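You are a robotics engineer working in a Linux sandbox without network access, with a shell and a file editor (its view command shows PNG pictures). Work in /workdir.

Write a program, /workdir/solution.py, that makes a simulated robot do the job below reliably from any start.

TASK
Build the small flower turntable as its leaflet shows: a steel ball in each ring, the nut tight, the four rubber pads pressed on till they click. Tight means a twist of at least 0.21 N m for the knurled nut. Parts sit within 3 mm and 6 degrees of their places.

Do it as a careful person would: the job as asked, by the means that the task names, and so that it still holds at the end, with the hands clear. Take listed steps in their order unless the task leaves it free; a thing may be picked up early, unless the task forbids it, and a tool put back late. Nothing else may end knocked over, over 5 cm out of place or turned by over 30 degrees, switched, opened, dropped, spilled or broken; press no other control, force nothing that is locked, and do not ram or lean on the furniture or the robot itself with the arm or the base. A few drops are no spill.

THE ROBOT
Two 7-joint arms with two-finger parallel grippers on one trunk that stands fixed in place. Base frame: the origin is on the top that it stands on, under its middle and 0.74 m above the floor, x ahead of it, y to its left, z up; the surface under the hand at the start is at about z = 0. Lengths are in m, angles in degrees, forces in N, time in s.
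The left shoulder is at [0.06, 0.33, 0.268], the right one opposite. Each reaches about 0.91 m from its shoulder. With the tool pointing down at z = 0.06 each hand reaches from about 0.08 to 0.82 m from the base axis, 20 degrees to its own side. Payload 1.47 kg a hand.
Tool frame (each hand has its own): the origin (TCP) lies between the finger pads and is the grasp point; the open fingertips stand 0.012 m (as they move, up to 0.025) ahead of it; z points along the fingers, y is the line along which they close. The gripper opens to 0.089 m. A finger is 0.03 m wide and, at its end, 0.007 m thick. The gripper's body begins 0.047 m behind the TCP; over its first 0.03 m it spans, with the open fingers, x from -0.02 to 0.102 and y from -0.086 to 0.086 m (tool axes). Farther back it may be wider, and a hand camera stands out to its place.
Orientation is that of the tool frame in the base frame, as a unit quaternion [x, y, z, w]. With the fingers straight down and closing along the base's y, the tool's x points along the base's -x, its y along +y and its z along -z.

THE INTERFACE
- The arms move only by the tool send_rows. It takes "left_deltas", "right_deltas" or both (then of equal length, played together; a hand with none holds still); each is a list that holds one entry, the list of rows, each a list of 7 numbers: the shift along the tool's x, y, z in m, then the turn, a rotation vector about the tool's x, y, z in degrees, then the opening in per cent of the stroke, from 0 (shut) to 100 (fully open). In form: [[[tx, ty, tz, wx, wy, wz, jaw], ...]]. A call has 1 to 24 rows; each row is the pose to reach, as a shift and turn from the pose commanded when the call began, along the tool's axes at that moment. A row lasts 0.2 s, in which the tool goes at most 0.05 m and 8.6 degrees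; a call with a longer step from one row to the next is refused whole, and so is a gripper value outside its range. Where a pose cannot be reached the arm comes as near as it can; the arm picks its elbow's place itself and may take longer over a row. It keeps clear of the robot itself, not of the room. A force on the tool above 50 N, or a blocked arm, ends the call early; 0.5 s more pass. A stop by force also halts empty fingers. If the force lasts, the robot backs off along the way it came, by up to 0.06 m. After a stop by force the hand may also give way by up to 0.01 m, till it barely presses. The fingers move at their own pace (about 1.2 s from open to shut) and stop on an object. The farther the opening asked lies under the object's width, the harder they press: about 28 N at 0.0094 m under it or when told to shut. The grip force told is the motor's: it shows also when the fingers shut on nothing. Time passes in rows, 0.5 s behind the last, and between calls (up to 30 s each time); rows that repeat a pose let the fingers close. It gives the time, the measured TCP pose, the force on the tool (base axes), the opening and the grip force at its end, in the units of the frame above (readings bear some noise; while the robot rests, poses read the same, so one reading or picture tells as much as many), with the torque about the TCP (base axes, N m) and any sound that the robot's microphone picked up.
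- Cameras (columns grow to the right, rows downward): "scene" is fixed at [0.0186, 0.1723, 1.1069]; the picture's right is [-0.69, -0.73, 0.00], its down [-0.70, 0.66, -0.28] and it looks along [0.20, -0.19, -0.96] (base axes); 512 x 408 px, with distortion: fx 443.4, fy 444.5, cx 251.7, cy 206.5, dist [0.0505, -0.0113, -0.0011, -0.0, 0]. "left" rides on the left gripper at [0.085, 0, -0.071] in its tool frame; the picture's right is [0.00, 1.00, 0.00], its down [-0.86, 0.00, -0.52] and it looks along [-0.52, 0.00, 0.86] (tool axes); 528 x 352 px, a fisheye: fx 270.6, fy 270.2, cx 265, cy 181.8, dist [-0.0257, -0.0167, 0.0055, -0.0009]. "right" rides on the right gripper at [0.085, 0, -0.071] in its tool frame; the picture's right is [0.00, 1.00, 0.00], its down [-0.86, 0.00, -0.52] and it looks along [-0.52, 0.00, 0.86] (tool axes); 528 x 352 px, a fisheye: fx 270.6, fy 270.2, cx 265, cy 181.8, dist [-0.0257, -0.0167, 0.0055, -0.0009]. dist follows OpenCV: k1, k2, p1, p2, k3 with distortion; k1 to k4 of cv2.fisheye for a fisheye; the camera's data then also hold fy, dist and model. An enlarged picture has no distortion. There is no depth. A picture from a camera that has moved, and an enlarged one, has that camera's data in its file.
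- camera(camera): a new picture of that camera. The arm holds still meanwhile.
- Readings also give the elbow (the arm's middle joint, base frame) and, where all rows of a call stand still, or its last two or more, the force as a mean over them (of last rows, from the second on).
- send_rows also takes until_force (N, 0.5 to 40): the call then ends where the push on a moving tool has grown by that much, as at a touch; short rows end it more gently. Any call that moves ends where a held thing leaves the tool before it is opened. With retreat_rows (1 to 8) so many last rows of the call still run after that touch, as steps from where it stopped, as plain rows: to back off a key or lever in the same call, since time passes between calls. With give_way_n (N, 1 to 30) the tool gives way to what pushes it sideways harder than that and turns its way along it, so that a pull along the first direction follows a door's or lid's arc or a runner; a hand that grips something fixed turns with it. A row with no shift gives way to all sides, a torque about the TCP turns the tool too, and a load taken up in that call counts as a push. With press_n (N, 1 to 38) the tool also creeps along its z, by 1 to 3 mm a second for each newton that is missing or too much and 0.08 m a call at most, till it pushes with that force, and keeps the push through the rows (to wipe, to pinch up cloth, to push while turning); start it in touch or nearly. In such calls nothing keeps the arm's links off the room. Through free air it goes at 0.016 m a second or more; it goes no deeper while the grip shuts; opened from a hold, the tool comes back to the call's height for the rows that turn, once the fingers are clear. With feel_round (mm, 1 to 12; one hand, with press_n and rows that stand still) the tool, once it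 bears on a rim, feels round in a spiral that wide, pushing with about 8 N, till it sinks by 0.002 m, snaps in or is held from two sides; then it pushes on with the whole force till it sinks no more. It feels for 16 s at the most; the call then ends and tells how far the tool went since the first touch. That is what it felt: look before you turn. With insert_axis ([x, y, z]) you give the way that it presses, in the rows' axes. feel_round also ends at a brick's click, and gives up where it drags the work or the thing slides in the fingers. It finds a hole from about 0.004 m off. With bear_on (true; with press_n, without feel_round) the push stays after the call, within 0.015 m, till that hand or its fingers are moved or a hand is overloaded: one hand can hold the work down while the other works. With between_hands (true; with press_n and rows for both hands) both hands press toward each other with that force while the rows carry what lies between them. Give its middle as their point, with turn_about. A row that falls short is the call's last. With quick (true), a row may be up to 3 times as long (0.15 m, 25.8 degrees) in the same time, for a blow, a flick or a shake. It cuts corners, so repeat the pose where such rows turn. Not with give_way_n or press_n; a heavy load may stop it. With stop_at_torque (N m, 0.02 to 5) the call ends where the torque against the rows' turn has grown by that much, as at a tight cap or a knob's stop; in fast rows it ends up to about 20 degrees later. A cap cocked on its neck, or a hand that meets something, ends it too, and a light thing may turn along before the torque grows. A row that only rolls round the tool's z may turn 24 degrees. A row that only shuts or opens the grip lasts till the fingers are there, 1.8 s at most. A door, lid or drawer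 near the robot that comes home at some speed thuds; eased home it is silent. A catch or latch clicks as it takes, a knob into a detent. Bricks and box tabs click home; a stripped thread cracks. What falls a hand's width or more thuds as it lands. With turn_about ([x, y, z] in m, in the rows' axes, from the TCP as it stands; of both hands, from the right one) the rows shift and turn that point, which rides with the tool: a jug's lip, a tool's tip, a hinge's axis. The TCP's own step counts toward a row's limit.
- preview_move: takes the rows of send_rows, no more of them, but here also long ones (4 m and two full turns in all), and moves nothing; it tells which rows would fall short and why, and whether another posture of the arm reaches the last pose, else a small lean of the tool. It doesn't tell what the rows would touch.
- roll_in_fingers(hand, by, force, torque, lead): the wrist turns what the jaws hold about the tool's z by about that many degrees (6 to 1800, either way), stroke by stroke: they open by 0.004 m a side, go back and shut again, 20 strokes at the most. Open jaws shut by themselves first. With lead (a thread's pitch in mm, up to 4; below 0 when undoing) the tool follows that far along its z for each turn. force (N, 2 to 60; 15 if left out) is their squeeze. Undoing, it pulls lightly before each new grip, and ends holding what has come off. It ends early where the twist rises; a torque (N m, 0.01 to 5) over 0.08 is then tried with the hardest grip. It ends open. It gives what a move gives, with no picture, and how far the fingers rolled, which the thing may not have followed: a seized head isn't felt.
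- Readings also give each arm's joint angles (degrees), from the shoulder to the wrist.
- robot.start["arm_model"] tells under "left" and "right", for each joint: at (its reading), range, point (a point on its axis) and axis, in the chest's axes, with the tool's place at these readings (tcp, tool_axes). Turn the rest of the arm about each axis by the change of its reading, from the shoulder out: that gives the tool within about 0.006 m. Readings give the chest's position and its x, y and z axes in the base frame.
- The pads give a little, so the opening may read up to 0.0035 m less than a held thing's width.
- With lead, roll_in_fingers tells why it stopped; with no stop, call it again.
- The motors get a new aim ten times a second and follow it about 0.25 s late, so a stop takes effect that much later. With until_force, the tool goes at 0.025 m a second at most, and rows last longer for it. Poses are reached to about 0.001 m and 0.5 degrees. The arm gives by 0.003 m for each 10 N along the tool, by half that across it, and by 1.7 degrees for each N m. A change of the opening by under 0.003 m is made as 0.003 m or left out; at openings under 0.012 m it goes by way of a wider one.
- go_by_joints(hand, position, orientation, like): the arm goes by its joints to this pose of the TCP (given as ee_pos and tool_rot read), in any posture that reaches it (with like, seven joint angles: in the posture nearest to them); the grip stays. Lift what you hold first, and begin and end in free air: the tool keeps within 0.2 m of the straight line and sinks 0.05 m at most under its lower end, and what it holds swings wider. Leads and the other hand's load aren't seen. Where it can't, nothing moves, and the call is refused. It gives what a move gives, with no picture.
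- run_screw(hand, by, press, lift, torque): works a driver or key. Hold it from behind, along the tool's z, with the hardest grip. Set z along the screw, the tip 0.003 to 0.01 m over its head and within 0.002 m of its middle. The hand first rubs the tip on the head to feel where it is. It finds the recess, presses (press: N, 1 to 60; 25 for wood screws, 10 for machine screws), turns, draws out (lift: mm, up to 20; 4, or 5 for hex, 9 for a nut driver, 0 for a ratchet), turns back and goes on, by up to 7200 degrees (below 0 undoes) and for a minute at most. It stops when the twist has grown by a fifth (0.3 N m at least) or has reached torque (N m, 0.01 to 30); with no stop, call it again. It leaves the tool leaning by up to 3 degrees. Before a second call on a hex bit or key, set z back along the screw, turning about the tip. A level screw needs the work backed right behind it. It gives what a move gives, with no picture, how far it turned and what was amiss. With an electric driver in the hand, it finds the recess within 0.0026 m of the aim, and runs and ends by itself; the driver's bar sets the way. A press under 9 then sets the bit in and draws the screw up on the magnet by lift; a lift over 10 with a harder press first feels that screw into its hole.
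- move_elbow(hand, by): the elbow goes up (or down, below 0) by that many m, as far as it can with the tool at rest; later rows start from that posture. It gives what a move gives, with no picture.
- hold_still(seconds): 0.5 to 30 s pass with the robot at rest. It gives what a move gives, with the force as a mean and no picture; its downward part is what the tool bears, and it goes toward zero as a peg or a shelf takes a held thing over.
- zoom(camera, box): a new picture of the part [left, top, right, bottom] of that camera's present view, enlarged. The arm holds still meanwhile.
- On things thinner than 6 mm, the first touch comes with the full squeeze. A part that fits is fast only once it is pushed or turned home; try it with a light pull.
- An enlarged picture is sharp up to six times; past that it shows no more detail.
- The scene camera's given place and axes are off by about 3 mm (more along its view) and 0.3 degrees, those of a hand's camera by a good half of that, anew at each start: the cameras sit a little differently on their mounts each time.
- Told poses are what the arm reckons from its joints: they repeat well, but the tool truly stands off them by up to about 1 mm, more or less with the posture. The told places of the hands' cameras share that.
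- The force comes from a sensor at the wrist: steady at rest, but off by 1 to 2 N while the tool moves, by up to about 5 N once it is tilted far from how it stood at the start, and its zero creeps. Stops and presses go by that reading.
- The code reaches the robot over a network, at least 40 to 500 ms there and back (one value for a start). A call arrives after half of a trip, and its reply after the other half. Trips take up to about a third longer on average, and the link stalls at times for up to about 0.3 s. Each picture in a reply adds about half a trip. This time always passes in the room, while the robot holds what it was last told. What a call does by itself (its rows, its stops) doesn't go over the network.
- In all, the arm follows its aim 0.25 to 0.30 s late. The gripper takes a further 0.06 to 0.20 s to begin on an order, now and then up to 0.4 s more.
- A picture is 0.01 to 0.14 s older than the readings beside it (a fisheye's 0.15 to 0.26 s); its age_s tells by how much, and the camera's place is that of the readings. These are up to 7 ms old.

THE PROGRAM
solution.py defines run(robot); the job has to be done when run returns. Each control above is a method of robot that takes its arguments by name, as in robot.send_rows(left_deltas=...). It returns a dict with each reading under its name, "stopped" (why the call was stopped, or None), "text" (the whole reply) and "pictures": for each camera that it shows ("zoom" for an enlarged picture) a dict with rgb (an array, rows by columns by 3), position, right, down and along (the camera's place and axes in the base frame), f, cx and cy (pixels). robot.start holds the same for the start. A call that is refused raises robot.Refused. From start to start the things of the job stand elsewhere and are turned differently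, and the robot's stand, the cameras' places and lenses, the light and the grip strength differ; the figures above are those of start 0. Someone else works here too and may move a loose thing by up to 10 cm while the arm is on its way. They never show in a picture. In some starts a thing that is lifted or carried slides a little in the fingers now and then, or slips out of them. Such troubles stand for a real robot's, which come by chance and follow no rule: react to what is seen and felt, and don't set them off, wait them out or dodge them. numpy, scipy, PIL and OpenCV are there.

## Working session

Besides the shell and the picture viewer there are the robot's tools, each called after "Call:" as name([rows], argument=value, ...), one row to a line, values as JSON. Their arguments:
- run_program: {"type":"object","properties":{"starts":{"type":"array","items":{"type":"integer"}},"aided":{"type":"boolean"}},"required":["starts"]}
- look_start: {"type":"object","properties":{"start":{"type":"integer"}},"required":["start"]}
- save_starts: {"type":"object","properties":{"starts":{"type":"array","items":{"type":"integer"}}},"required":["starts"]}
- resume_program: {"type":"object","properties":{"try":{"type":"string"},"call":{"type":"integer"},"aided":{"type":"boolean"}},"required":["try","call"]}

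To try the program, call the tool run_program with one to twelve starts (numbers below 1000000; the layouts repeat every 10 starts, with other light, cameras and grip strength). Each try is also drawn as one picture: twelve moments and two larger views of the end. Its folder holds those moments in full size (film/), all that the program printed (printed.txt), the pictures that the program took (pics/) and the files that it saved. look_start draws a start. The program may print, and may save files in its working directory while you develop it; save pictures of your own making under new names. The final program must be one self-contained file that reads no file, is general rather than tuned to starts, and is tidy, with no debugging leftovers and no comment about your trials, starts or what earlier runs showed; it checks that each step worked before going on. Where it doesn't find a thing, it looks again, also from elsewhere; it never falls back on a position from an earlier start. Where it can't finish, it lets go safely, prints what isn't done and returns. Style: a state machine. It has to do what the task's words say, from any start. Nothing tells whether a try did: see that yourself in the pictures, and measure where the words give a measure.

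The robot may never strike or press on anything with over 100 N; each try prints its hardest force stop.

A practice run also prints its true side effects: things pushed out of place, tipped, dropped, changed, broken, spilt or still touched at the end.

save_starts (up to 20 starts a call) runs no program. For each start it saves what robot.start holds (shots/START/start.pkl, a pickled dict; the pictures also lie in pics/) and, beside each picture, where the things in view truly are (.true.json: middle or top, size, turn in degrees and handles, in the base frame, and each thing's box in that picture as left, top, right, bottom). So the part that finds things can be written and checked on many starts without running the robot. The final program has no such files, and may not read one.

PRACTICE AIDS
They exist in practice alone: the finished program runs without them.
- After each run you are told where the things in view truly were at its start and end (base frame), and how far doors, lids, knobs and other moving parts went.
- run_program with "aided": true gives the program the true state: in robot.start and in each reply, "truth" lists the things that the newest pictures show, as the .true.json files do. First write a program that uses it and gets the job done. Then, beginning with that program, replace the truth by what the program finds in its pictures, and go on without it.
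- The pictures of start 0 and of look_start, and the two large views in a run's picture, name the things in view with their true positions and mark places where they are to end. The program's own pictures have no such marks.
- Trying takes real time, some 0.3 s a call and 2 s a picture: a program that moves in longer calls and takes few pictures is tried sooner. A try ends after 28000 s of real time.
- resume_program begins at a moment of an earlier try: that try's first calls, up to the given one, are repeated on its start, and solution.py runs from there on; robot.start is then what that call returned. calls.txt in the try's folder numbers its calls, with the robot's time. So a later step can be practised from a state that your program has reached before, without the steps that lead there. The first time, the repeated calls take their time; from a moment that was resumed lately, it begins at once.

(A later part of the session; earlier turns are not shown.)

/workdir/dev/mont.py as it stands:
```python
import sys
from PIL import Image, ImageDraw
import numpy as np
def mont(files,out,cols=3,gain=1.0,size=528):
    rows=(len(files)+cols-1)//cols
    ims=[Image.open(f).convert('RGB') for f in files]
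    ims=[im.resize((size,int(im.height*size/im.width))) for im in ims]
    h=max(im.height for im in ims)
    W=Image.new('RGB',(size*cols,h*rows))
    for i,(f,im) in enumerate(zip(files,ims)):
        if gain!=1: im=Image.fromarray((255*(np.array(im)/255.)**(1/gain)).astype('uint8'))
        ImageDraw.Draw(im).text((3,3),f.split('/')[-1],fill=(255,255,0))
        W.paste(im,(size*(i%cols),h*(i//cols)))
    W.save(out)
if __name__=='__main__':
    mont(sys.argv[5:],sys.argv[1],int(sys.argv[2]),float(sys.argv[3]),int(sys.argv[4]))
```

Call:
run_program(starts=[70,71,72,73,74,75,76,77,78,79])

```text
start 70: the program ran to its end; ended at 921 s after 447 calls; force stops 0; side effects: none; picture: runs/051_start70/film.png
truly, at the start (base frame, m): green spindle base middle [0.258, 0.118, 0.035], turned -81.0 degrees; brass bush middle [0.428, 0.004, 0.015], turned -106.0 degrees; ball cage middle [0.259, -0.103, 0.005], turned -79.0 degrees; steel ball middle [0.149, -0.256, 0.019], turned -95.0 degrees; steel ball middle [0.191, -0.26, 0.019], turned -95.0 degrees; steel ball middle [0.233, -0.263, 0.019], turned -95.0 degrees; steel ball middle [0.275, -0.267, 0.019], turned -95.0 degrees; steel ball middle [0.146, -0.298, 0.019], turned -95.0 degrees; steel ball middle [0.188, -0.302, 0.019], turned -95.0 degrees; steel ball middle [0.229, -0.305, 0.019], turned -95.0 degrees; steel ball middle [0.271, -0.309, 0.019], turned -95.0 degrees; plywood disc middle [0.265, 0.382, 0.012], turned -100.0 degrees; thick washer middle [0.422, -0.065, 0.004], turned -100.0 degrees; knurled nut middle [0.429, -0.149, 0.006], turned -58.0 degrees; rubber pad middle [0.402, 0.201, 0.013], turned -77.0 degrees; rubber pad middle [0.446, 0.329, 0.013], turned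 -95.0 degrees
truly, at the end (base frame, m): green spindle base middle [0.258, 0.119, 0.035], turned -81.0 degrees; brass bush middle [0.258, 0.119, 0.034], turned -165.0 degrees; ball cage middle [0.259, 0.119, 0.025], turned -58.0 degrees; plywood disc middle [0.258, 0.119, 0.047], turned -59.0 degrees; thick washer middle [0.259, 0.118, 0.053], turned -91.0 degrees; knurled nut middle [0.258, 0.119, 0.063], turned -49.0 degrees; rubber pad middle [0.322, 0.103, 0.061], turned -85.0 degrees; rubber pad middle [0.242, 0.055, 0.061], turned -152.0 degrees; rubber pad middle [0.194, 0.136, 0.061], turned -176.0 degrees; rubber pad middle [0.274, 0.183, 0.061], turned -105.0 degrees; potted bay middle [0.295, -0.497, 0.253], turned -1.0 degrees; bay pot middle [0.3, -0.509, 0.138], turned 0.0 degrees
The turntable is built.

start 71: the program ran to its end; ended at 950 s after 456 calls; force stops 0; side effects: none; picture: runs/051_start71/film.png
truly, at the start (base frame, m): green spindle base middle [0.243, 0.013, 0.035], turned -86.0 degrees; brass bush middle [0.4, -0.14, 0.015], turned -107.0 degrees; ball cage middle [0.204, -0.203, 0.005], turned -87.0 degrees; steel ball middle [0.243, -0.326, 0.019], turned -118.0 degrees; steel ball middle [0.281, -0.346, 0.019], turned -118.0 degrees; steel ball middle [0.318, -0.365, 0.019], turned -118.0 degrees; steel ball middle [0.355, -0.384, 0.019], turned -118.0 degrees; steel ball middle [0.224, -0.363, 0.019], turned -118.0 degrees; steel ball middle [0.261, -0.383, 0.019], turned -118.0 degrees; steel ball middle [0.298, -0.402, 0.019], turned -118.0 degrees; steel ball middle [0.336, -0.422, 0.019], turned -118.0 degrees; plywood disc middle [0.23, 0.264, 0.012], turned -93.0 degrees; thick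 washer middle [0.329, -0.164, 0.004], turned -106.0 degrees; knurled nut middle [0.437, -0.228, 0.006], turned -65.0 degrees; rubber pad middle [0.385, 0.173, 0.013], turned -68.0 degrees; rubber pad middle [0.402, 0.236, 0.013], turned -91.0 degrees
truly, at the end (base frame, m): green spindle base middle [0.242, 0.012, 0.035], turned -87.0 degrees; ball cage middle [0.243, 0.013, 0.025], turned -74.0 degrees; plywood disc middle [0.243, 0.013, 0.047], turned -73.0 degrees; thick washer middle [0.242, 0.013, 0.053], turned 119.0 degrees; knurled nut middle [0.242, 0.012, 0.063], turned -55.0 degrees; rubber pad middle [0.184, 0.044, 0.061], turned -83.0 degrees; rubber pad middle [0.212, -0.045, 0.061], turned -103.0 degrees; rubber pad middle [0.273, 0.072, 0.061], turned -88.0 degrees; rubber pad middle [0.301, -0.017, 0.061], turned -158.0 degrees; potted bay middle [0.294, -0.597, 0.253], turned 0.0 degrees
The turntable is built.

start 72: the program ran to its end; ended at 911 s after 439 calls; force stops 0; side effects: none; picture: runs/051_start72/film.png
truly, at the start (base frame, m): green spindle base middle [0.311, -0.052, 0.035], turned -88.0 degrees; brass bush middle [0.478, -0.138, 0.015], turned -96.0 degrees; ball cage middle [0.3, -0.25, 0.005], turned -86.0 degrees; steel ball middle [0.295, -0.376, 0.019], turned -130.0 degrees; steel ball middle [0.327, -0.402, 0.019], turned -130.0 degrees; steel ball middle [0.36, -0.429, 0.019], turned -130.0 degrees; steel ball middle [0.392, -0.456, 0.019], turned -130.0 degrees; steel ball middle [0.268, -0.408, 0.019], turned -130.0 degrees; steel ball middle [0.3, -0.435, 0.019], turned -130.0 degrees; steel ball middle [0.333, -0.462, 0.019], turned -130.0 degrees; steel ball middle [0.365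, -0.488, 0.019], turned -130.0 degrees; plywood disc middle [0.301, 0.227, 0.012], turned -104.0 degrees; thick washer middle [0.478, -0.179, 0.004], turned -91.0 degrees; knurled nut middle [0.482, -0.303, 0.006], turned -106.0 degrees; rubber pad middle [0.464, 0.024, 0.013], turned -112.0 degrees; rubber pad middle [0.48, 0.189, 0.013], turned -91.0 degrees
truly, at the end (base frame, m): green spindle base middle [0.309, -0.054, 0.035], turned -87.0 degrees; ball cage middle [0.31, -0.054, 0.025], turned -61.0 degrees; plywood disc middle [0.309, -0.055, 0.047], turned -62.0 degrees; thick washer middle [0.31, -0.054, 0.053], turned -73.0 degrees; knurled nut middle [0.309, -0.054, 0.063], turned -80.0 degrees; rubber pad middle [0.29, -0.118, 0.061], turned -143.0 degrees; rubber pad middle [0.246, -0.036, 0.061], turned -136.0 degrees; rubber pad middle [0.373, -0.073, 0.061], turned -147.0 degrees; rubber pad middle [0.328, 0.009, 0.061], turned -119.0 degrees; potted bay middle [0.345, -0.647, 0.253], turned -2.0 degrees
The turntable is built.

start 73: the program ran to its end; ended at 977 s after 472 calls; force stops 0; side effects: none; picture: runs/051_start73/film.png
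truly, at the start (base frame, m): green spindle base middle [0.244, 0.066, 0.035], turned -98.0 degrees; brass bush middle [0.389, -0.062, 0.015], turned -69.0 degrees; ball cage middle [0.159, -0.139, 0.005], turned -82.0 degrees; steel ball middle [0.209, -0.354, 0.019], turned -61.0 degrees; steel ball middle [0.245, -0.334, 0.019], turned -61.0 degrees; steel ball middle [0.282, -0.313, 0.019], turned -61.0 degrees; steel ball middle [0.319, -0.293, 0.019], turned -61.0 degrees; steel ball middle [0.229, -0.391, 0.019], turned -61.0 degrees; steel ball middle [0.266, -0.371, 0.019], turned -61.0 degrees; steel ball middle [0.302, -0.35, 0.019], turned -61.0 degrees; steel ball middle [0.339, -0.33, 0.019], turned -61.0 degrees; plywood disc middle [0.234, 0.31, 0.012], turned -85.0 degrees; thick washer middle [0.329, -0.2, 0.004], turned -79.0 degrees; knurled nut middle [0.383, -0.193, 0.006], turned -65.0 degrees; rubber pad middle [0.454, 0.203, 0.013], turned -66.0 degrees; rubber pad middle [0.379, 0.225, 0.013], turned -126.0 degrees
truly, at the end (base frame, m): green spindle base middle [0.244, 0.066, 0.035], turned -98.0 degrees; brass bush middle [0.244, 0.066, 0.035], turned -88.0 degrees; ball cage middle [0.245, 0.066, 0.025], turned -75.0 degrees; plywood disc middle [0.244, 0.067, 0.047], turned -76.0 degrees; thick washer middle [0.243, 0.067, 0.053], turned -35.0 degrees; knurled nut middle [0.244, 0.066, 0.063], turned -32.0 degrees; rubber pad middle [0.21, 0.01, 0.061], turned -81.0 degrees; rubber pad middle [0.3, 0.033, 0.061], turned -156.0 degrees; rubber pad middle [0.187, 0.101, 0.061], turned -151.0 degrees; rubber pad middle [0.278, 0.124, 0.061], turned -87.0 degrees; potted bay middle [0.294, -0.547, 0.253], turned 0.0 degrees;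 bay pot middle [0.3, -0.558, 0.138], turned 0.0 degrees
PICK: the fingers didn't close on the bush.
The bush isn't where it was; looking for it.
The turntable is built.

start 74: the program ran to its end; ended at 3842 s after 612 calls; force stops 0; side effects: none; picture: runs/051_start74/film.png
truly, at the start (base frame, m): green spindle base middle [0.372, -0.048, 0.035], turned -85.0 degrees; brass bush middle [0.415, -0.186, 0.015], turned -83.0 degrees; ball cage middle [0.31, -0.25, 0.005], turned -90.0 degrees; steel ball middle [0.184, -0.368, 0.019], turned -93.0 degrees; steel ball middle [0.226, -0.37, 0.019], turned -93.0 degrees; steel ball middle [0.268, -0.372, 0.019], turned -93.0 degrees; steel ball middle [0.31, -0.374, 0.019], turned -93.0 degrees; steel ball middle [0.182, -0.41, 0.019], turned -93.0 degrees; steel ball middle [0.224, -0.412, 0.019], turned -93.0 degrees; steel ball middle [0.266, -0.414, 0.019], turned -93.0 degrees; steel ball middle [0.308, -0.416, 0.019], turned -93.0 degrees; plywood disc middle [0.268, 0.209, 0.012], turned -85.0 degrees; thick washer middle [0.445, -0.231, 0.004], turned -74.0 degrees; knurled nut middle [0.45, -0.287, 0.006], turned -112.0 degrees; rubber pad middle [0.423, 0.135, 0.013], turned -79.0 degrees; rubber pad middle [0.415, 0.199, 0.013], turned -103.0 degrees
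truly, at the end (base frame, m): green spindle base middle [0.371, -0.049, 0.035], turned -85.0 degrees; ball cage middle [0.371, -0.048, 0.025], turned -83.0 degrees; plywood disc middle [0.371, -0.049, 0.047], turned -82.0 degrees; thick washer middle [0.371, -0.048, 0.053], turned 108.0 degrees; knurled nut middle [0.371, -0.049, 0.063], turned -179.0 degrees; rubber pad middle [0.423, 0.135, 0.013], turned -79.0 degrees; rubber pad middle [0.415, 0.199, 0.013], turned -103.0 degrees; rubber pad middle [0.468, 0.118, 0.013], turned -91.0 degrees; rubber pad middle [0.446, 0.268, 0.013], turned -57.0 degrees; potted bay middle [0.344, -0.647, 0.253], turned 0.0 degrees
PICK: the fingers didn't get down beside the cage.
The cage isn't where it was; looking for it.
MOUNT: the nut slipped out of the fingers.
MOUNT: the nut slipped out of the fingers.
TIGHTEN: the nut didn't get tight.
TIGHTEN: the nut didn't get tight.
TIGHTEN: the nut didn't get tight.
TIGHTEN: the nut didn't get tight.
TIGHTEN: the nut didn't get tight.
TIGHTEN: the nut didn't get tight.
INSPECT: a nut isn't in its place.
TIGHTEN: the nut didn't get tight.
TIGHTEN: the nut didn't get tight.
TIGHTEN: the nut didn't get tight.
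TIGHTEN: the nut didn't get tight.
TIGHTEN: the nut didn't get tight.
Not done: pad (4 to go), tightening the nut, pressing the pads home.

start 75: the program ran to its end; ended at 960 s after 444 calls; force stops 0; side effects: none; picture: runs/051_start75/film.png
truly, at the start (base frame, m): green spindle base middle [0.367, -0.041, 0.035], turned -81.0 degrees; brass bush middle [0.458, -0.18, 0.015], turned -90.0 degrees; ball cage middle [0.237, -0.248, 0.005], turned -84.0 degrees; steel ball middle [0.315, -0.386, 0.019], turned -90.0 degrees; steel ball middle [0.357, -0.386, 0.019], turned -90.0 degrees; steel ball middle [0.399, -0.385, 0.019], turned -90.0 degrees; steel ball middle [0.441, -0.385, 0.019], turned -90.0 degrees; steel ball middle [0.315, -0.428, 0.019], turned -90.0 degrees; steel ball middle [0.357, -0.428, 0.019], turned -90.0 degrees; steel ball middle [0.399, -0.427, 0.019], turned -90.0 degrees; steel ball middle [0.441, -0.427, 0.019], turned -90.0 degrees; plywood disc middle [0.314, 0.212, 0.012], turned -83.0 degrees; thick washer middle [0.381, -0.292, 0.004], turned -98.0 degrees; knurled nut middle [0.501, -0.287, 0.006], turned -99.0 degrees; rubber pad middle [0.459, 0.106, 0.013], turned -95.0 degrees; rubber pad middle [0.457, 0.177, 0.013], turned -77.0 degrees
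truly, at the end (base frame, m): green spindle base middle [0.367, -0.041, 0.035], turned -81.0 degrees; ball cage middle [0.368, -0.042, 0.025], turned -61.0 degrees; plywood disc middle [0.368, -0.042, 0.047], turned -60.0 degrees; thick washer middle [0.367, -0.042, 0.053], turned -145.0 degrees; knurled nut middle [0.367, -0.041, 0.063], turned -93.0 degrees; rubber pad middle [0.431, -0.059, 0.061], turned -110.0 degrees; rubber pad middle [0.304, -0.024, 0.061], turned -123.0 degrees; rubber pad middle [0.35, -0.105, 0.061], turned -130.0 degrees; rubber pad middle [0.385, 0.022, 0.061], turned -149.0 degrees; potted bay middle [0.344, -0.647, 0.253], turned 0.0 degrees
The turntable is built.

start 76: the program ran to its end; ended at 899 s after 438 calls; force stops 0; side effects: none; picture: runs/051_start76/film.png
truly, at the start (base frame, m): green spindle base middle [0.289, -0.042, 0.035], turned -91.0 degrees; brass bush middle [0.431, -0.156, 0.015], turned -82.0 degrees; ball cage middle [0.289, -0.255, 0.005], turned -87.0 degrees; steel ball middle [0.259, -0.452, 0.019], turned -56.0 degrees; steel ball middle [0.294, -0.429, 0.019], turned -56.0 degrees; steel ball middle [0.329, -0.406, 0.019], turned -56.0 degrees; steel ball middle [0.364, -0.383, 0.019], turned -56.0 degrees; steel ball middle [0.282, -0.487, 0.019], turned -56.0 degrees; steel ball middle [0.317, -0.464, 0.019], turned -56.0 degrees; steel ball middle [0.352, -0.441, 0.019], turned -56.0 degrees; steel ball middle [0.387, -0.418, 0.019], turned -56.0 degrees; plywood disc middle [0.275, 0.192, 0.012], turned -73.0 degrees; thick washer middle [0.417, -0.215, 0.004], turned -75.0 degrees; knurled nut middle [0.462, -0.284, 0.006], turned -75.0 degrees; rubber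 pad middle [0.459, 0.096, 0.013], turned -51.0 degrees; rubber pad middle [0.521, 0.179, 0.013], turned -65.0 degrees
truly, at the end (base frame, m): green spindle base middle [0.287, -0.044, 0.035], turned -90.0 degrees; ball cage middle [0.288, -0.044, 0.025], turned -60.0 degrees; plywood disc middle [0.288, -0.044, 0.047], turned -62.0 degrees; thick washer middle [0.288, -0.044, 0.053], turned -43.0 degrees; knurled nut middle [0.287, -0.044, 0.063], turned -53.0 degrees; rubber pad middle [0.351, -0.063, 0.061], turned -81.0 degrees; rubber pad middle [0.269, -0.108, 0.061], turned -113.0 degrees; rubber pad middle [0.306, 0.019, 0.061], turned -151.0 degrees; rubber pad middle [0.224, -0.025, 0.061], turned -164.0 degrees; potted bay middle [0.344, -0.647, 0.253], turned 0.0 degrees
The turntable is built.

start 77: the program ran to its end; ended at 1004 s after 472 calls; force stops 0; side effects: none; picture: runs/051_start77/film.png
truly, at the start (base frame, m): green spindle base middle [0.337, -0.051, 0.035], turned -89.0 degrees; brass bush middle [0.464, -0.084, 0.015], turned -116.0 degrees; ball cage middle [0.213, -0.251, 0.005], turned -99.0 degrees; steel ball middle [0.247, -0.383, 0.019], turned -101.0 degrees; steel ball middle [0.288, -0.391, 0.019], turned -101.0 degrees; steel ball middle [0.33, -0.4, 0.019], turned -101.0 degrees; steel ball middle [0.371, -0.408, 0.019], turned -101.0 degrees; steel ball middle [0.239, -0.424, 0.019], turned -101.0 degrees; steel ball middle [0.28, -0.433, 0.019], turned -101.0 degrees; steel ball middle [0.321, -0.441, 0.019], turned -101.0 degrees; steel ball middle [0.362, -0.449, 0.019], turned -101.0 degrees; plywood disc middle [0.3, 0.204, 0.012], turned -88.0 degrees; thick washer middle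 [0.397, -0.199, 0.004], turned -105.0 degrees; knurled nut middle [0.441, -0.323, 0.006], turned -121.0 degrees; rubber pad middle [0.472, 0.057, 0.013], turned -100.0 degrees; rubber pad middle [0.454, 0.188, 0.013], turned -128.0 degrees
truly, at the end (base frame, m): green spindle base middle [0.336, -0.051, 0.035], turned -89.0 degrees; ball cage middle [0.337, -0.051, 0.025], turned -74.0 degrees; plywood disc middle [0.337, -0.05, 0.047], turned -77.0 degrees; thick washer middle [0.336, -0.051, 0.053], turned -74.0 degrees; knurled nut middle [0.336, -0.051, 0.063], turned -89.0 degrees; rubber pad middle [0.28, -0.015, 0.061], turned -130.0 degrees; rubber pad middle [0.393, -0.085, 0.061], turned -142.0 degrees; rubber pad middle [0.302, -0.106, 0.061], turned -162.0 degrees; rubber pad middle [0.371, 0.006, 0.061], turned -178.0 degrees; potted bay middle [0.344, -0.647, 0.253], turned 0.0 degrees
PICK: the fingers didn't get down beside the disc.
The disc isn't where it was; looking for it.
The turntable is built.

start 78: the program ran to its end; ended at 895 s after 452 calls; force stops 0; side effects: none; picture: runs/051_start78/film.png
truly, at the start (base frame, m): green spindle base middle [0.24, 0.13, 0.035], turned -93.0 degrees; brass bush middle [0.428, -0.002, 0.015], turned -87.0 degrees; ball cage middle [0.228, -0.09, 0.005], turned -86.0 degrees; steel ball middle [0.254, -0.252, 0.019], turned -74.0 degrees; steel ball middle [0.294, -0.24, 0.019], turned -74.0 degrees; steel ball middle [0.334, -0.229, 0.019], turned -74.0 degrees; steel ball middle [0.374, -0.217, 0.019], turned -74.0 degrees; steel ball middle [0.265, -0.293, 0.019], turned -74.0 degrees; steel ball middle [0.306, -0.281, 0.019], turned -74.0 degrees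; steel ball middle [0.346, -0.269, 0.019], turned -74.0 degrees; steel ball middle [0.386, -0.257, 0.019], turned -74.0 degrees; plywood disc middle [0.28, 0.356, 0.012], turned -93.0 degrees; thick washer middle [0.347, -0.052, 0.004], turned -115.0 degrees; knurled nut middle [0.41, -0.131, 0.006], turned -94.0 degrees; rubber pad middle [0.389, 0.207, 0.013], turned -98.0 degrees; rubber pad middle [0.428, 0.328, 0.013], turned -76.0 degrees
truly, at the end (base frame, m): green spindle base middle [0.239, 0.13, 0.035], turned -93.0 degrees; brass bush middle [0.239, 0.13, 0.035], turned 57.0 degrees; ball cage middle [0.24, 0.131, 0.025], turned -76.0 degrees; plywood disc middle [0.24, 0.13, 0.047], turned -77.0 degrees; thick washer middle [0.239, 0.129, 0.053], turned -115.0 degrees; knurled nut middle [0.239, 0.13, 0.063], turned -63.0 degrees; rubber pad middle [0.184, 0.165, 0.061], turned -126.0 degrees; rubber pad middle [0.296, 0.095, 0.061], turned -136.0 degrees; rubber pad middle [0.205, 0.074, 0.061], turned -165.0 degrees; rubber pad middle [0.275, 0.186, 0.061], turned -117.0 degrees; potted bay middle [0.294, -0.497, 0.253], turned 0.0 degrees; bay pot middle [0.3, -0.508, 0.138], turned 0.0 degrees
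APPROACH: the right arm finds no way.
APPROACH: the right arm finds no way.
The turntable is built.

start 79: the program ran to its end; ended at 906 s after 448 calls; force stops 0; side effects: none; picture: runs/051_start79/film.png
truly, at the start (base frame, m): green spindle base middle [0.247, 0.072, 0.035], turned -91.0 degrees; brass bush middle [0.385, -0.069, 0.015], turned -122.0 degrees; ball cage middle [0.149, -0.12, 0.005], turned -96.0 degrees; steel ball middle [0.306, -0.273, 0.019], turned -127.0 degrees; steel ball middle [0.34, -0.298, 0.019], turned -127.0 degrees; steel ball middle [0.373, -0.323, 0.019], turned -127.0 degrees; steel ball middle [0.407, -0.348, 0.019], turned -127.0 degrees; steel ball middle [0.281, -0.306, 0.019], turned -127.0 degrees; steel ball middle [0.315, -0.332, 0.019], turned -127.0 degrees; steel ball middle [0.348, -0.357, 0.019], turned -127.0 degrees; steel ball middle [0.382, -0.382, 0.019], turned -127.0 degrees; plywood disc middle [0.248, 0.289, 0.012], turned -93.0 degrees; thick washer middle [0.339, -0.114, 0.004], turned -80.0 degrees; knurled nut middle [0.428, -0.181, 0.006], turned -93.0 degrees; rubber pad middle [0.408, 0.205, 0.013], turned -67.0 degrees; rubber pad middle [0.439, 0.28, 0.013], turned -116.0 degrees
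truly, at the end (base frame, m): green spindle base middle [0.246, 0.072, 0.035], turned -91.0 degrees; brass bush middle [0.247, 0.072, 0.035], turned -50.0 degrees; ball cage middle [0.247, 0.073, 0.025], turned -105.0 degrees; plywood disc middle [0.247, 0.073, 0.047], turned -60.0 degrees; thick washer middle [0.247, 0.072, 0.053], turned -49.0 degrees; knurled nut middle [0.246, 0.072, 0.063], turned -62.0 degrees; rubber pad middle [0.23, 0.009, 0.061], turned -93.0 degrees; rubber pad middle [0.183, 0.09, 0.061], turned -162.0 degrees; rubber pad middle [0.311, 0.056, 0.061], turned -162.0 degrees; rubber pad middle [0.264, 0.137, 0.061], turned -152.0 degrees; potted bay middle [0.294, -0.547, 0.253], turned 0.0 degrees; bay pot middle [0.3, -0.558, 0.138], turned 0.0 degrees
PICK: the fingers didn't close on the bush.
The bush isn't where it was; looking for it.
APPROACH: the right arm finds no way.
The turntable is built.
```

```bash
cd /workdir/runs/051_start74 && n=$(grep -n "slipped" log.txt | tail -1 | cut -d: -f1); sed -n "$n,\$p" log.txt | awk '/fit#/{c++; if(c>14) next} {print}' | cut -c1-200 | sed 's/ sw=.*out=[0-9.]*//' | head -85
```

```text
!! MOUNT: the nut slipped out of the fingers.
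== recover nut t=614.6
   616.2 r send_ n=1  p=[ 385.9 -100.    90.8] gap=27.5 F=[-0.2, -0.2, 0.0]  
   617.9 r send_ n=5  p=[ 386.3 -100.1  140.5] gap=27.5 F=[-0.4, 0.1, -0.3]  
== calibrate nut t=617.9
== inspect nut t=617.9
   619.8 r send_ n=5  p=[371.7 -48.1 161.2] gap=27.5 F=[-0.4, 0.0, -0.1]  
    fit#98 disc score 0.98 at [370.91 -48.48  36.65] moved [-0.48 -0.05 -0.23] yaw -83.2 tilt 0.0
    fit#99 nut score 0.32 at [370.96 -47.84  57.73] moved [ 0.04  0.65 -0.15] yaw 0.0 tilt 0.0
    fit#100 nut score 0.26 at [370.81 -48.06  60.94] moved [-0.1   0.42  0.06] yaw 0.0 tilt 0.0
    fit#101 nut score 0.13 at [370.9  -49.25  63.92] moved [-0.01 -0.77  0.04] yaw 0.0 tilt 0.0
    fit#102 nut score 0.15 at [371.11 -48.52  66.82] moved [ 0.2  -0.04 -0.06] yaw 0.0 tilt 0.0
    fit#103 nut score 0.15 at [370.21 -48.84  69.86] moved [-0.7  -0.35 -0.02] yaw 0.0 tilt 0.0
== approach nut t=619.8
== search nut t=619.8
   623.5 r send_ n=11  p=[ 330.3 -220.   399.4] gap=27.5 F=[-0.1, 0.3, 0.0]  
   625.0 r go_by n=0  p=[410.1 -98.2 352.4] gap=27.5 F=[-0.2, 0.1, -0.2]  
   627.0 r send_ n=1  p=[410.1 -98.6 352.5] gap=88.8 F=[-0.4, 0.2, 0.1]  
    fit#104 nut score 0.66 at [ 431.77 -154.69    0.77] moved [-0.03  0.61  0.77] yaw 0.0 tilt 0.0
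    fit#105 nut score 0.32 at [ 432.39 -153.05   -0.28] moved [-0.11 -0.55 -0.28] yaw 0.0 tilt 0.0
    fit#106 nut score 0.37 at [ 430.85 -149.79    0.56] moved [-0.25 -0.09  0.56] yaw 0.0 tilt 0.0
    fit#107 nut score 0.66 at [ 431.77 -154.69    0.77] moved [0.67 0.61 0.77] yaw 0.0 tilt 0.0
    fit#108 nut score 0.69 at [ 432.9  -158.4    -1.26] moved [ 1.13 -3.71 -2.03] yaw 0.0 tilt 13.5
    fit#109 nut score 0.69 at [ 432.93 -158.29   -0.17] moved [-0.29 -1.04 -2.35] yaw -0.3 tilt 14.5
    fit#110 nut score 0.70 at [ 431.08 -154.25    2.61] moved [2.64 1.78 0.43] yaw -0.1 tilt 3.2
    fit#111 nut score 0.69 at [ 432.95 -158.49   -1.03] moved [-0.96 -0.05 -6.11] yaw -0.5 tilt 14.3
== approach nut t=627.0
   634.6 r send_ n=24  p=[ 426.1 -139.5  291.8] gap=42.4 F=[-0.1, 0.2, 0.2]  
   638.3 r send_ n=15  p=[ 431.9 -155.    85.5] gap=42.4 F=[-0.4, -0.1, 0.5]  
== pick nut t=638.3
   640.4 r send_ n=4  p=[ 432.5 -155.8   38.6] gap=42.4 F=[-0.3, -0.2, -0.1]  
   641.3 r send_ n=1  p=[ 432.3 -155.8   39.9] gap=42.4 F=[-0.5, 0.0, 0.1]  
   642.3 r send_ n=1  p=[ 432.3 -155.9   39.7] gap=42.4 F=[-0.3, -0.3, -0.2]  
   645.1 r send_ n=11 {'until_force': 3.0} p=[ 432.5 -155.9   24.2] gap=42.4 F=[-0.4, -0.2, 0.7] stopped in row 10 (right hand): TOUCH; the commanded pose now lies on t
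   646.1 r send_ n=1  p=[ 432.2 -155.9   26. ] gap=42.4 F=[-0.5, 0.1, 0.1]  
   647.4 r send_ n=1  p=[ 432.2 -156.    26. ] gap=28.9 F=[-0.3, -0.3, 0.4]  
   648.6 r send_ n=2  p=[ 432.2 -155.8   42.2] gap=28.9 F=[-0.3, 0.0, -0.5]  
== mount nut t=648.6
   651.5 r send_ n=10  p=[370.6 -48.4 124.7] gap=28.9 F=[-0.6, 0.1, -0.6]  
   653.6 r send_ n=2  p=[370.4 -48.6  97.9] gap=28.9 F=[-0.1, 0.0, -0.2]  
   654.6 r send_ n=1  p=[371.4 -47.7  98.8] gap=28.9 F=[-0.3, 0.2, -0.4]  
   657.1 r send_ n=6 {'until_force': 4.0} p=[371.3 -47.9  87.1] gap=27.5 F=[-0.2, 0.1, -0.2]  
   658.4 r hold_ n=0  p=[371.4 -47.9  87.1] gap=27.5 F=[-0.2, 0.2, -0.4]  
== tighten nut t=658.4
   720.1 r roll_ n=0 {'by': 1080, 'torque': 0.3} p=[371.3 -48.1  86.1] gap=42.1 F=[-0.3, 0.1, 0.1]  
   782.2 r roll_ n=0 {'by': 1080, 'torque': 0.3} p=[372.2 -48.4  86.9] gap=42.1 F=[-0.1, 0.4, 0.2]  
   844.6 r roll_ n=0 {'by': 1080, 'torque': 0.3} p=[372.  -48.   87.2] gap=42.1 F=[-0.1, 0.0, 0.2]  
   907.2 r roll_ n=0 {'by': 1080, 'torque': 0.3} p=[371.8 -48.5  87. ] gap=42.1 F=[-0.3, -0.1, -0.1]  
!! TIGHTEN: the nut didn't get tight.
== recover nut t=907.2
   908.3 r send_ n=1  p=[371.8 -48.5  87. ] gap=50.0 F=[-0.3, -0.3, -0.1]  
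   910.1 r send_ n=5  p=[371.8 -48.8 139.6] gap=50.0 F=[-0.2, -0.5, -0.2]  
== survey nut t=910.1
   911.5 r go_by n=0  p=[371.8 -48.7 139.7] gap=50.0 F=[-0.4, 0.1, 0.1]  
   914.7 r send_ n=12  p=[ 330.  -220.5  399.8] gap=50.0 F=[-0.2, 0.2, -0.1]  
   920.3 r go_by n=0  p=[ 300.1 -330.2  519.7] gap=50.0 F=[0.0, 0.2, -0.1]  
   921.9 r send_ n=1  p=[ 300.1 -330.1  519.7] gap=88.8 F=[-0.2, 0.2, -0.1]  
   922.8 r send_ n=1  p=[ 300.1 -330.1  519.7] gap=88.8 F=[-0.1, 0.2, -0.1]  
   923.8 r go_by n=0  p=[ 300.1 -330.1  519.7] gap=88.8 F=[-0.2, 0.1, 0.1]  
   925.6 l send_ n=1  p=[300.3 330.1 520.2] gap=88.8 F=[-0.7, 0.4, 0.4]  
   926.6 l send_ n=1  p=[300.3 330.1 520.2] gap=88.8 F=[-0.6, 0.4, 0.3]  
   927.5 l go_by n=0  p=[300.3 330.  520.2] gap=88.8 F=[-0.6, 0.3, 0.4]  
   929.4 r go_by n=0  p=[320.  -68.5 352.7] gap=88.8 F=[-0.1, 0.2, 0.1]  
   931.9 r go_by n=0  p=[ 320.3 -240.4  355.4] gap=88.8 F=[0.1, 0.2, -0.1]  
   933.6 r go_by n=0  p=[ 319.8 -394.6  357.5] gap=88.8 F=[-0.2, 0.3, -0.1]  
   936.4 r go_by n=0  p=[ 299.8 -330.6  520.1] gap=88.8 F=[0.1, 0.0, -0.3]  
   938.2 l go_by n=0  p=[319.8  68.  352.5] gap=88.8 F=[-0.4, 0.4, 0.6]  
   940.0 l go_by n=0  p=[319.9 241.6 355.8] gap=88.8 F=[-0.4, 0.2, 0.4]  
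   941.9 l go_by n=0  p=[319.8 394.7 357.5] gap=88.8 F=[-0.2, 0.4, 0.1]  
   943.9 l go_by n=0  p=[300.4 329.7 520.4] gap=88.8 F=[-0.6, 0.3, 0.5]  
     ball block [ 243. -390.    0.] 85
     pad [417. 198.   0.] 0
     pad [447.  265.5   0. ] 0
     pad [423. 135.   0.] 0
     pad [468.  118.5   0. ] 0
    walls (np.float64(-0.6439999999999999), np.float64(0.5560000000000012))
== calibrate nut t=943.9
== inspect nut t=943.9
   967.1 r send_ n=17  p=[371.  -48.3 159.3] gap=88.8 F=[-0.4, 0.1, 0.1]  
== tighten nut t=967.1
   969.2 r send_ n=4  p=[371.6 -48.3 114.1] gap=16.5 F=[-0.5, -0.1, 0.1]  
   972.4 r send_ n=12 {'until_force': 3.0} p=[371.9 -47.8  94.2] gap=16.5 F=[-0.4, -0.4, 0.5] stopped in row 12 (right hand): TOUCH; the commanded pose now lies on the
   973.4 r send_ n=1  p=[371.7 -47.7  97. ] gap=16.5 F=[-0.4, -0.2, 0.0]  
   975.0 r send_ n=1  p=[371.7 -47.6  97. ] gap=42.4 F=[0.0, -0.1, -0.1]  
   976.4 r send_ n=3  p=[372.1 -47.8  82.7] gap=42.4 F=[-0.6, 0.2, 0.0]  
```

```bash
cd /workdir/runs/051_start74 && grep "fit#11[2-9] \|fit#12[0-9] " log.txt | cut -c1-110; grep "roll_" log.txt | cut -c1-200 | sed 's/ sw=.*out=[0-9.]*//' | sed -n '5,10p'; python3 ../../dev/mont.py /tmp/m.png 4 1.2 330 f107_nut.jpg f112_nut.jpg $(ls f11[3-9]_pin.jpg f12[0-5]_pin.jpg 2>/dev/null | head -1) $(ls f12[0-9]_nut.jpg | tail -1)
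```

```text
    fit#112 nut score 0.60 at [ 431.21 -157.93   -0.47] moved [ 3.95 -1.23 -5.54] yaw 2.1 tilt 12.2
    fit#113 nut score 0.76 at [ 432.36 -155.96   -0.38] moved [-0.11  0.13 -0.38] yaw 0.0 tilt 0.0
    fit#114 nut score 0.79 at [ 432.89 -156.57    0.64] moved [ 0.53 -0.62  1.02] yaw 0.0 tilt 1.6
    fit#115 nut score 0.62 at [370.31 -49.34  99.23] moved [-0.44 -0.84 -0.54] yaw 21.2 tilt 0.3
    fit#116 nut score 0.72 at [369.23 -48.39  97.19] moved [-1.52  0.12 -0.58] yaw 21.2 tilt 0.3
    fit#117 nut score 0.42 at [371.63 -47.55  96.47] moved [0.88 0.96 0.7 ] yaw 21.2 tilt 0.3
    fit#118 nut score 0.32 at [371.1  -48.2   92.77] moved [ 0.35  0.31 -1.  ] yaw 21.2 tilt 0.3
    fit#119 nut score 0.35 at [370.5  -47.88  91.05] moved [-0.24  0.63 -0.72] yaw 21.2 tilt 0.3
    fit#120 pin score 0.91 at [370.61 -48.58  69.88] moved [-0.3  -0.09  0.  ] yaw 0.0 tilt 0.0
    fit#121 disc score 0.95 at [371.4  -48.23  36.95] moved [-0.6  -0.23  0.07] yaw -83.0 tilt 0.0
    fit#122 nut score 0.69 at [370.75 -47.73  57.48] moved [-0.65  0.5  -0.4 ] yaw 0.0 tilt 0.0
    fit#123 disc score 0.97 at [371.51 -48.54  36.99] moved [ 0.11 -0.31  0.11] yaw -83.0 tilt 0.0
    fit#124 nut score 0.62 at [371.63 -49.37  57.04] moved [ 0.11 -0.83 -0.84] yaw 0.0 tilt 0.0
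    fit#125 disc score 0.98 at [370.89 -48.48  37.04] moved [-0.62  0.05  0.16] yaw -82.8 tilt 0.0
    fit#126 nut score 0.67 at [370.84 -49.23  57.35] moved [-0.05 -0.75 -0.54] yaw 0.0 tilt 0.0
    fit#127 disc score 0.97 at [370.65 -48.78  36.97] moved [-0.35 -0.78  0.09] yaw -82.7 tilt 0.0
    fit#128 nut score 0.72 at [370.11 -47.73  57.73] moved [-0.54  1.05 -0.15] yaw 0.0 tilt 0.0
    fit#129 disc score 0.97 at [370.24 -48.81  37.2 ] moved [-0.41 -0.03  0.32] yaw -82.3 tilt 0.0
  1041.8 r roll_ n=0 {'by': 1080, 'torque': 0.3} p=[371.2 -48.1  82.1] gap=45.1 F=[-0.6, -0.2, 0.2]  
  1106.0 r roll_ n=0 {'by': 1080, 'torque': 0.3} p=[371.8 -49.3  83.1] gap=45.1 F=[0.0, 0.1, 0.0]  
  1170.3 r roll_ n=0 {'by': 1080, 'torque': 0.3} p=[371.2 -49.4  83.2] gap=45.1 F=[-0.1, 0.0, -0.1]  
  1233.0 r roll_ n=0 {'by': 1080, 'torque': 0.3} p=[371.6 -49.3  83.8] gap=45.1 F=[-0.5, -0.1, -0.2]  
  1310.5 r roll_ n=0 {'by': 1080, 'torque': 0.3} p=[371.5 -49.3  81.6] gap=44.0 F=[-0.2, 0.0, -0.1]  
  1372.8 r roll_ n=0 {'by': 1080, 'torque': 0.3} p=[370.7 -48.3  81.4] gap=42.1 F=[-0.1, 0.0, 0.0]  
```

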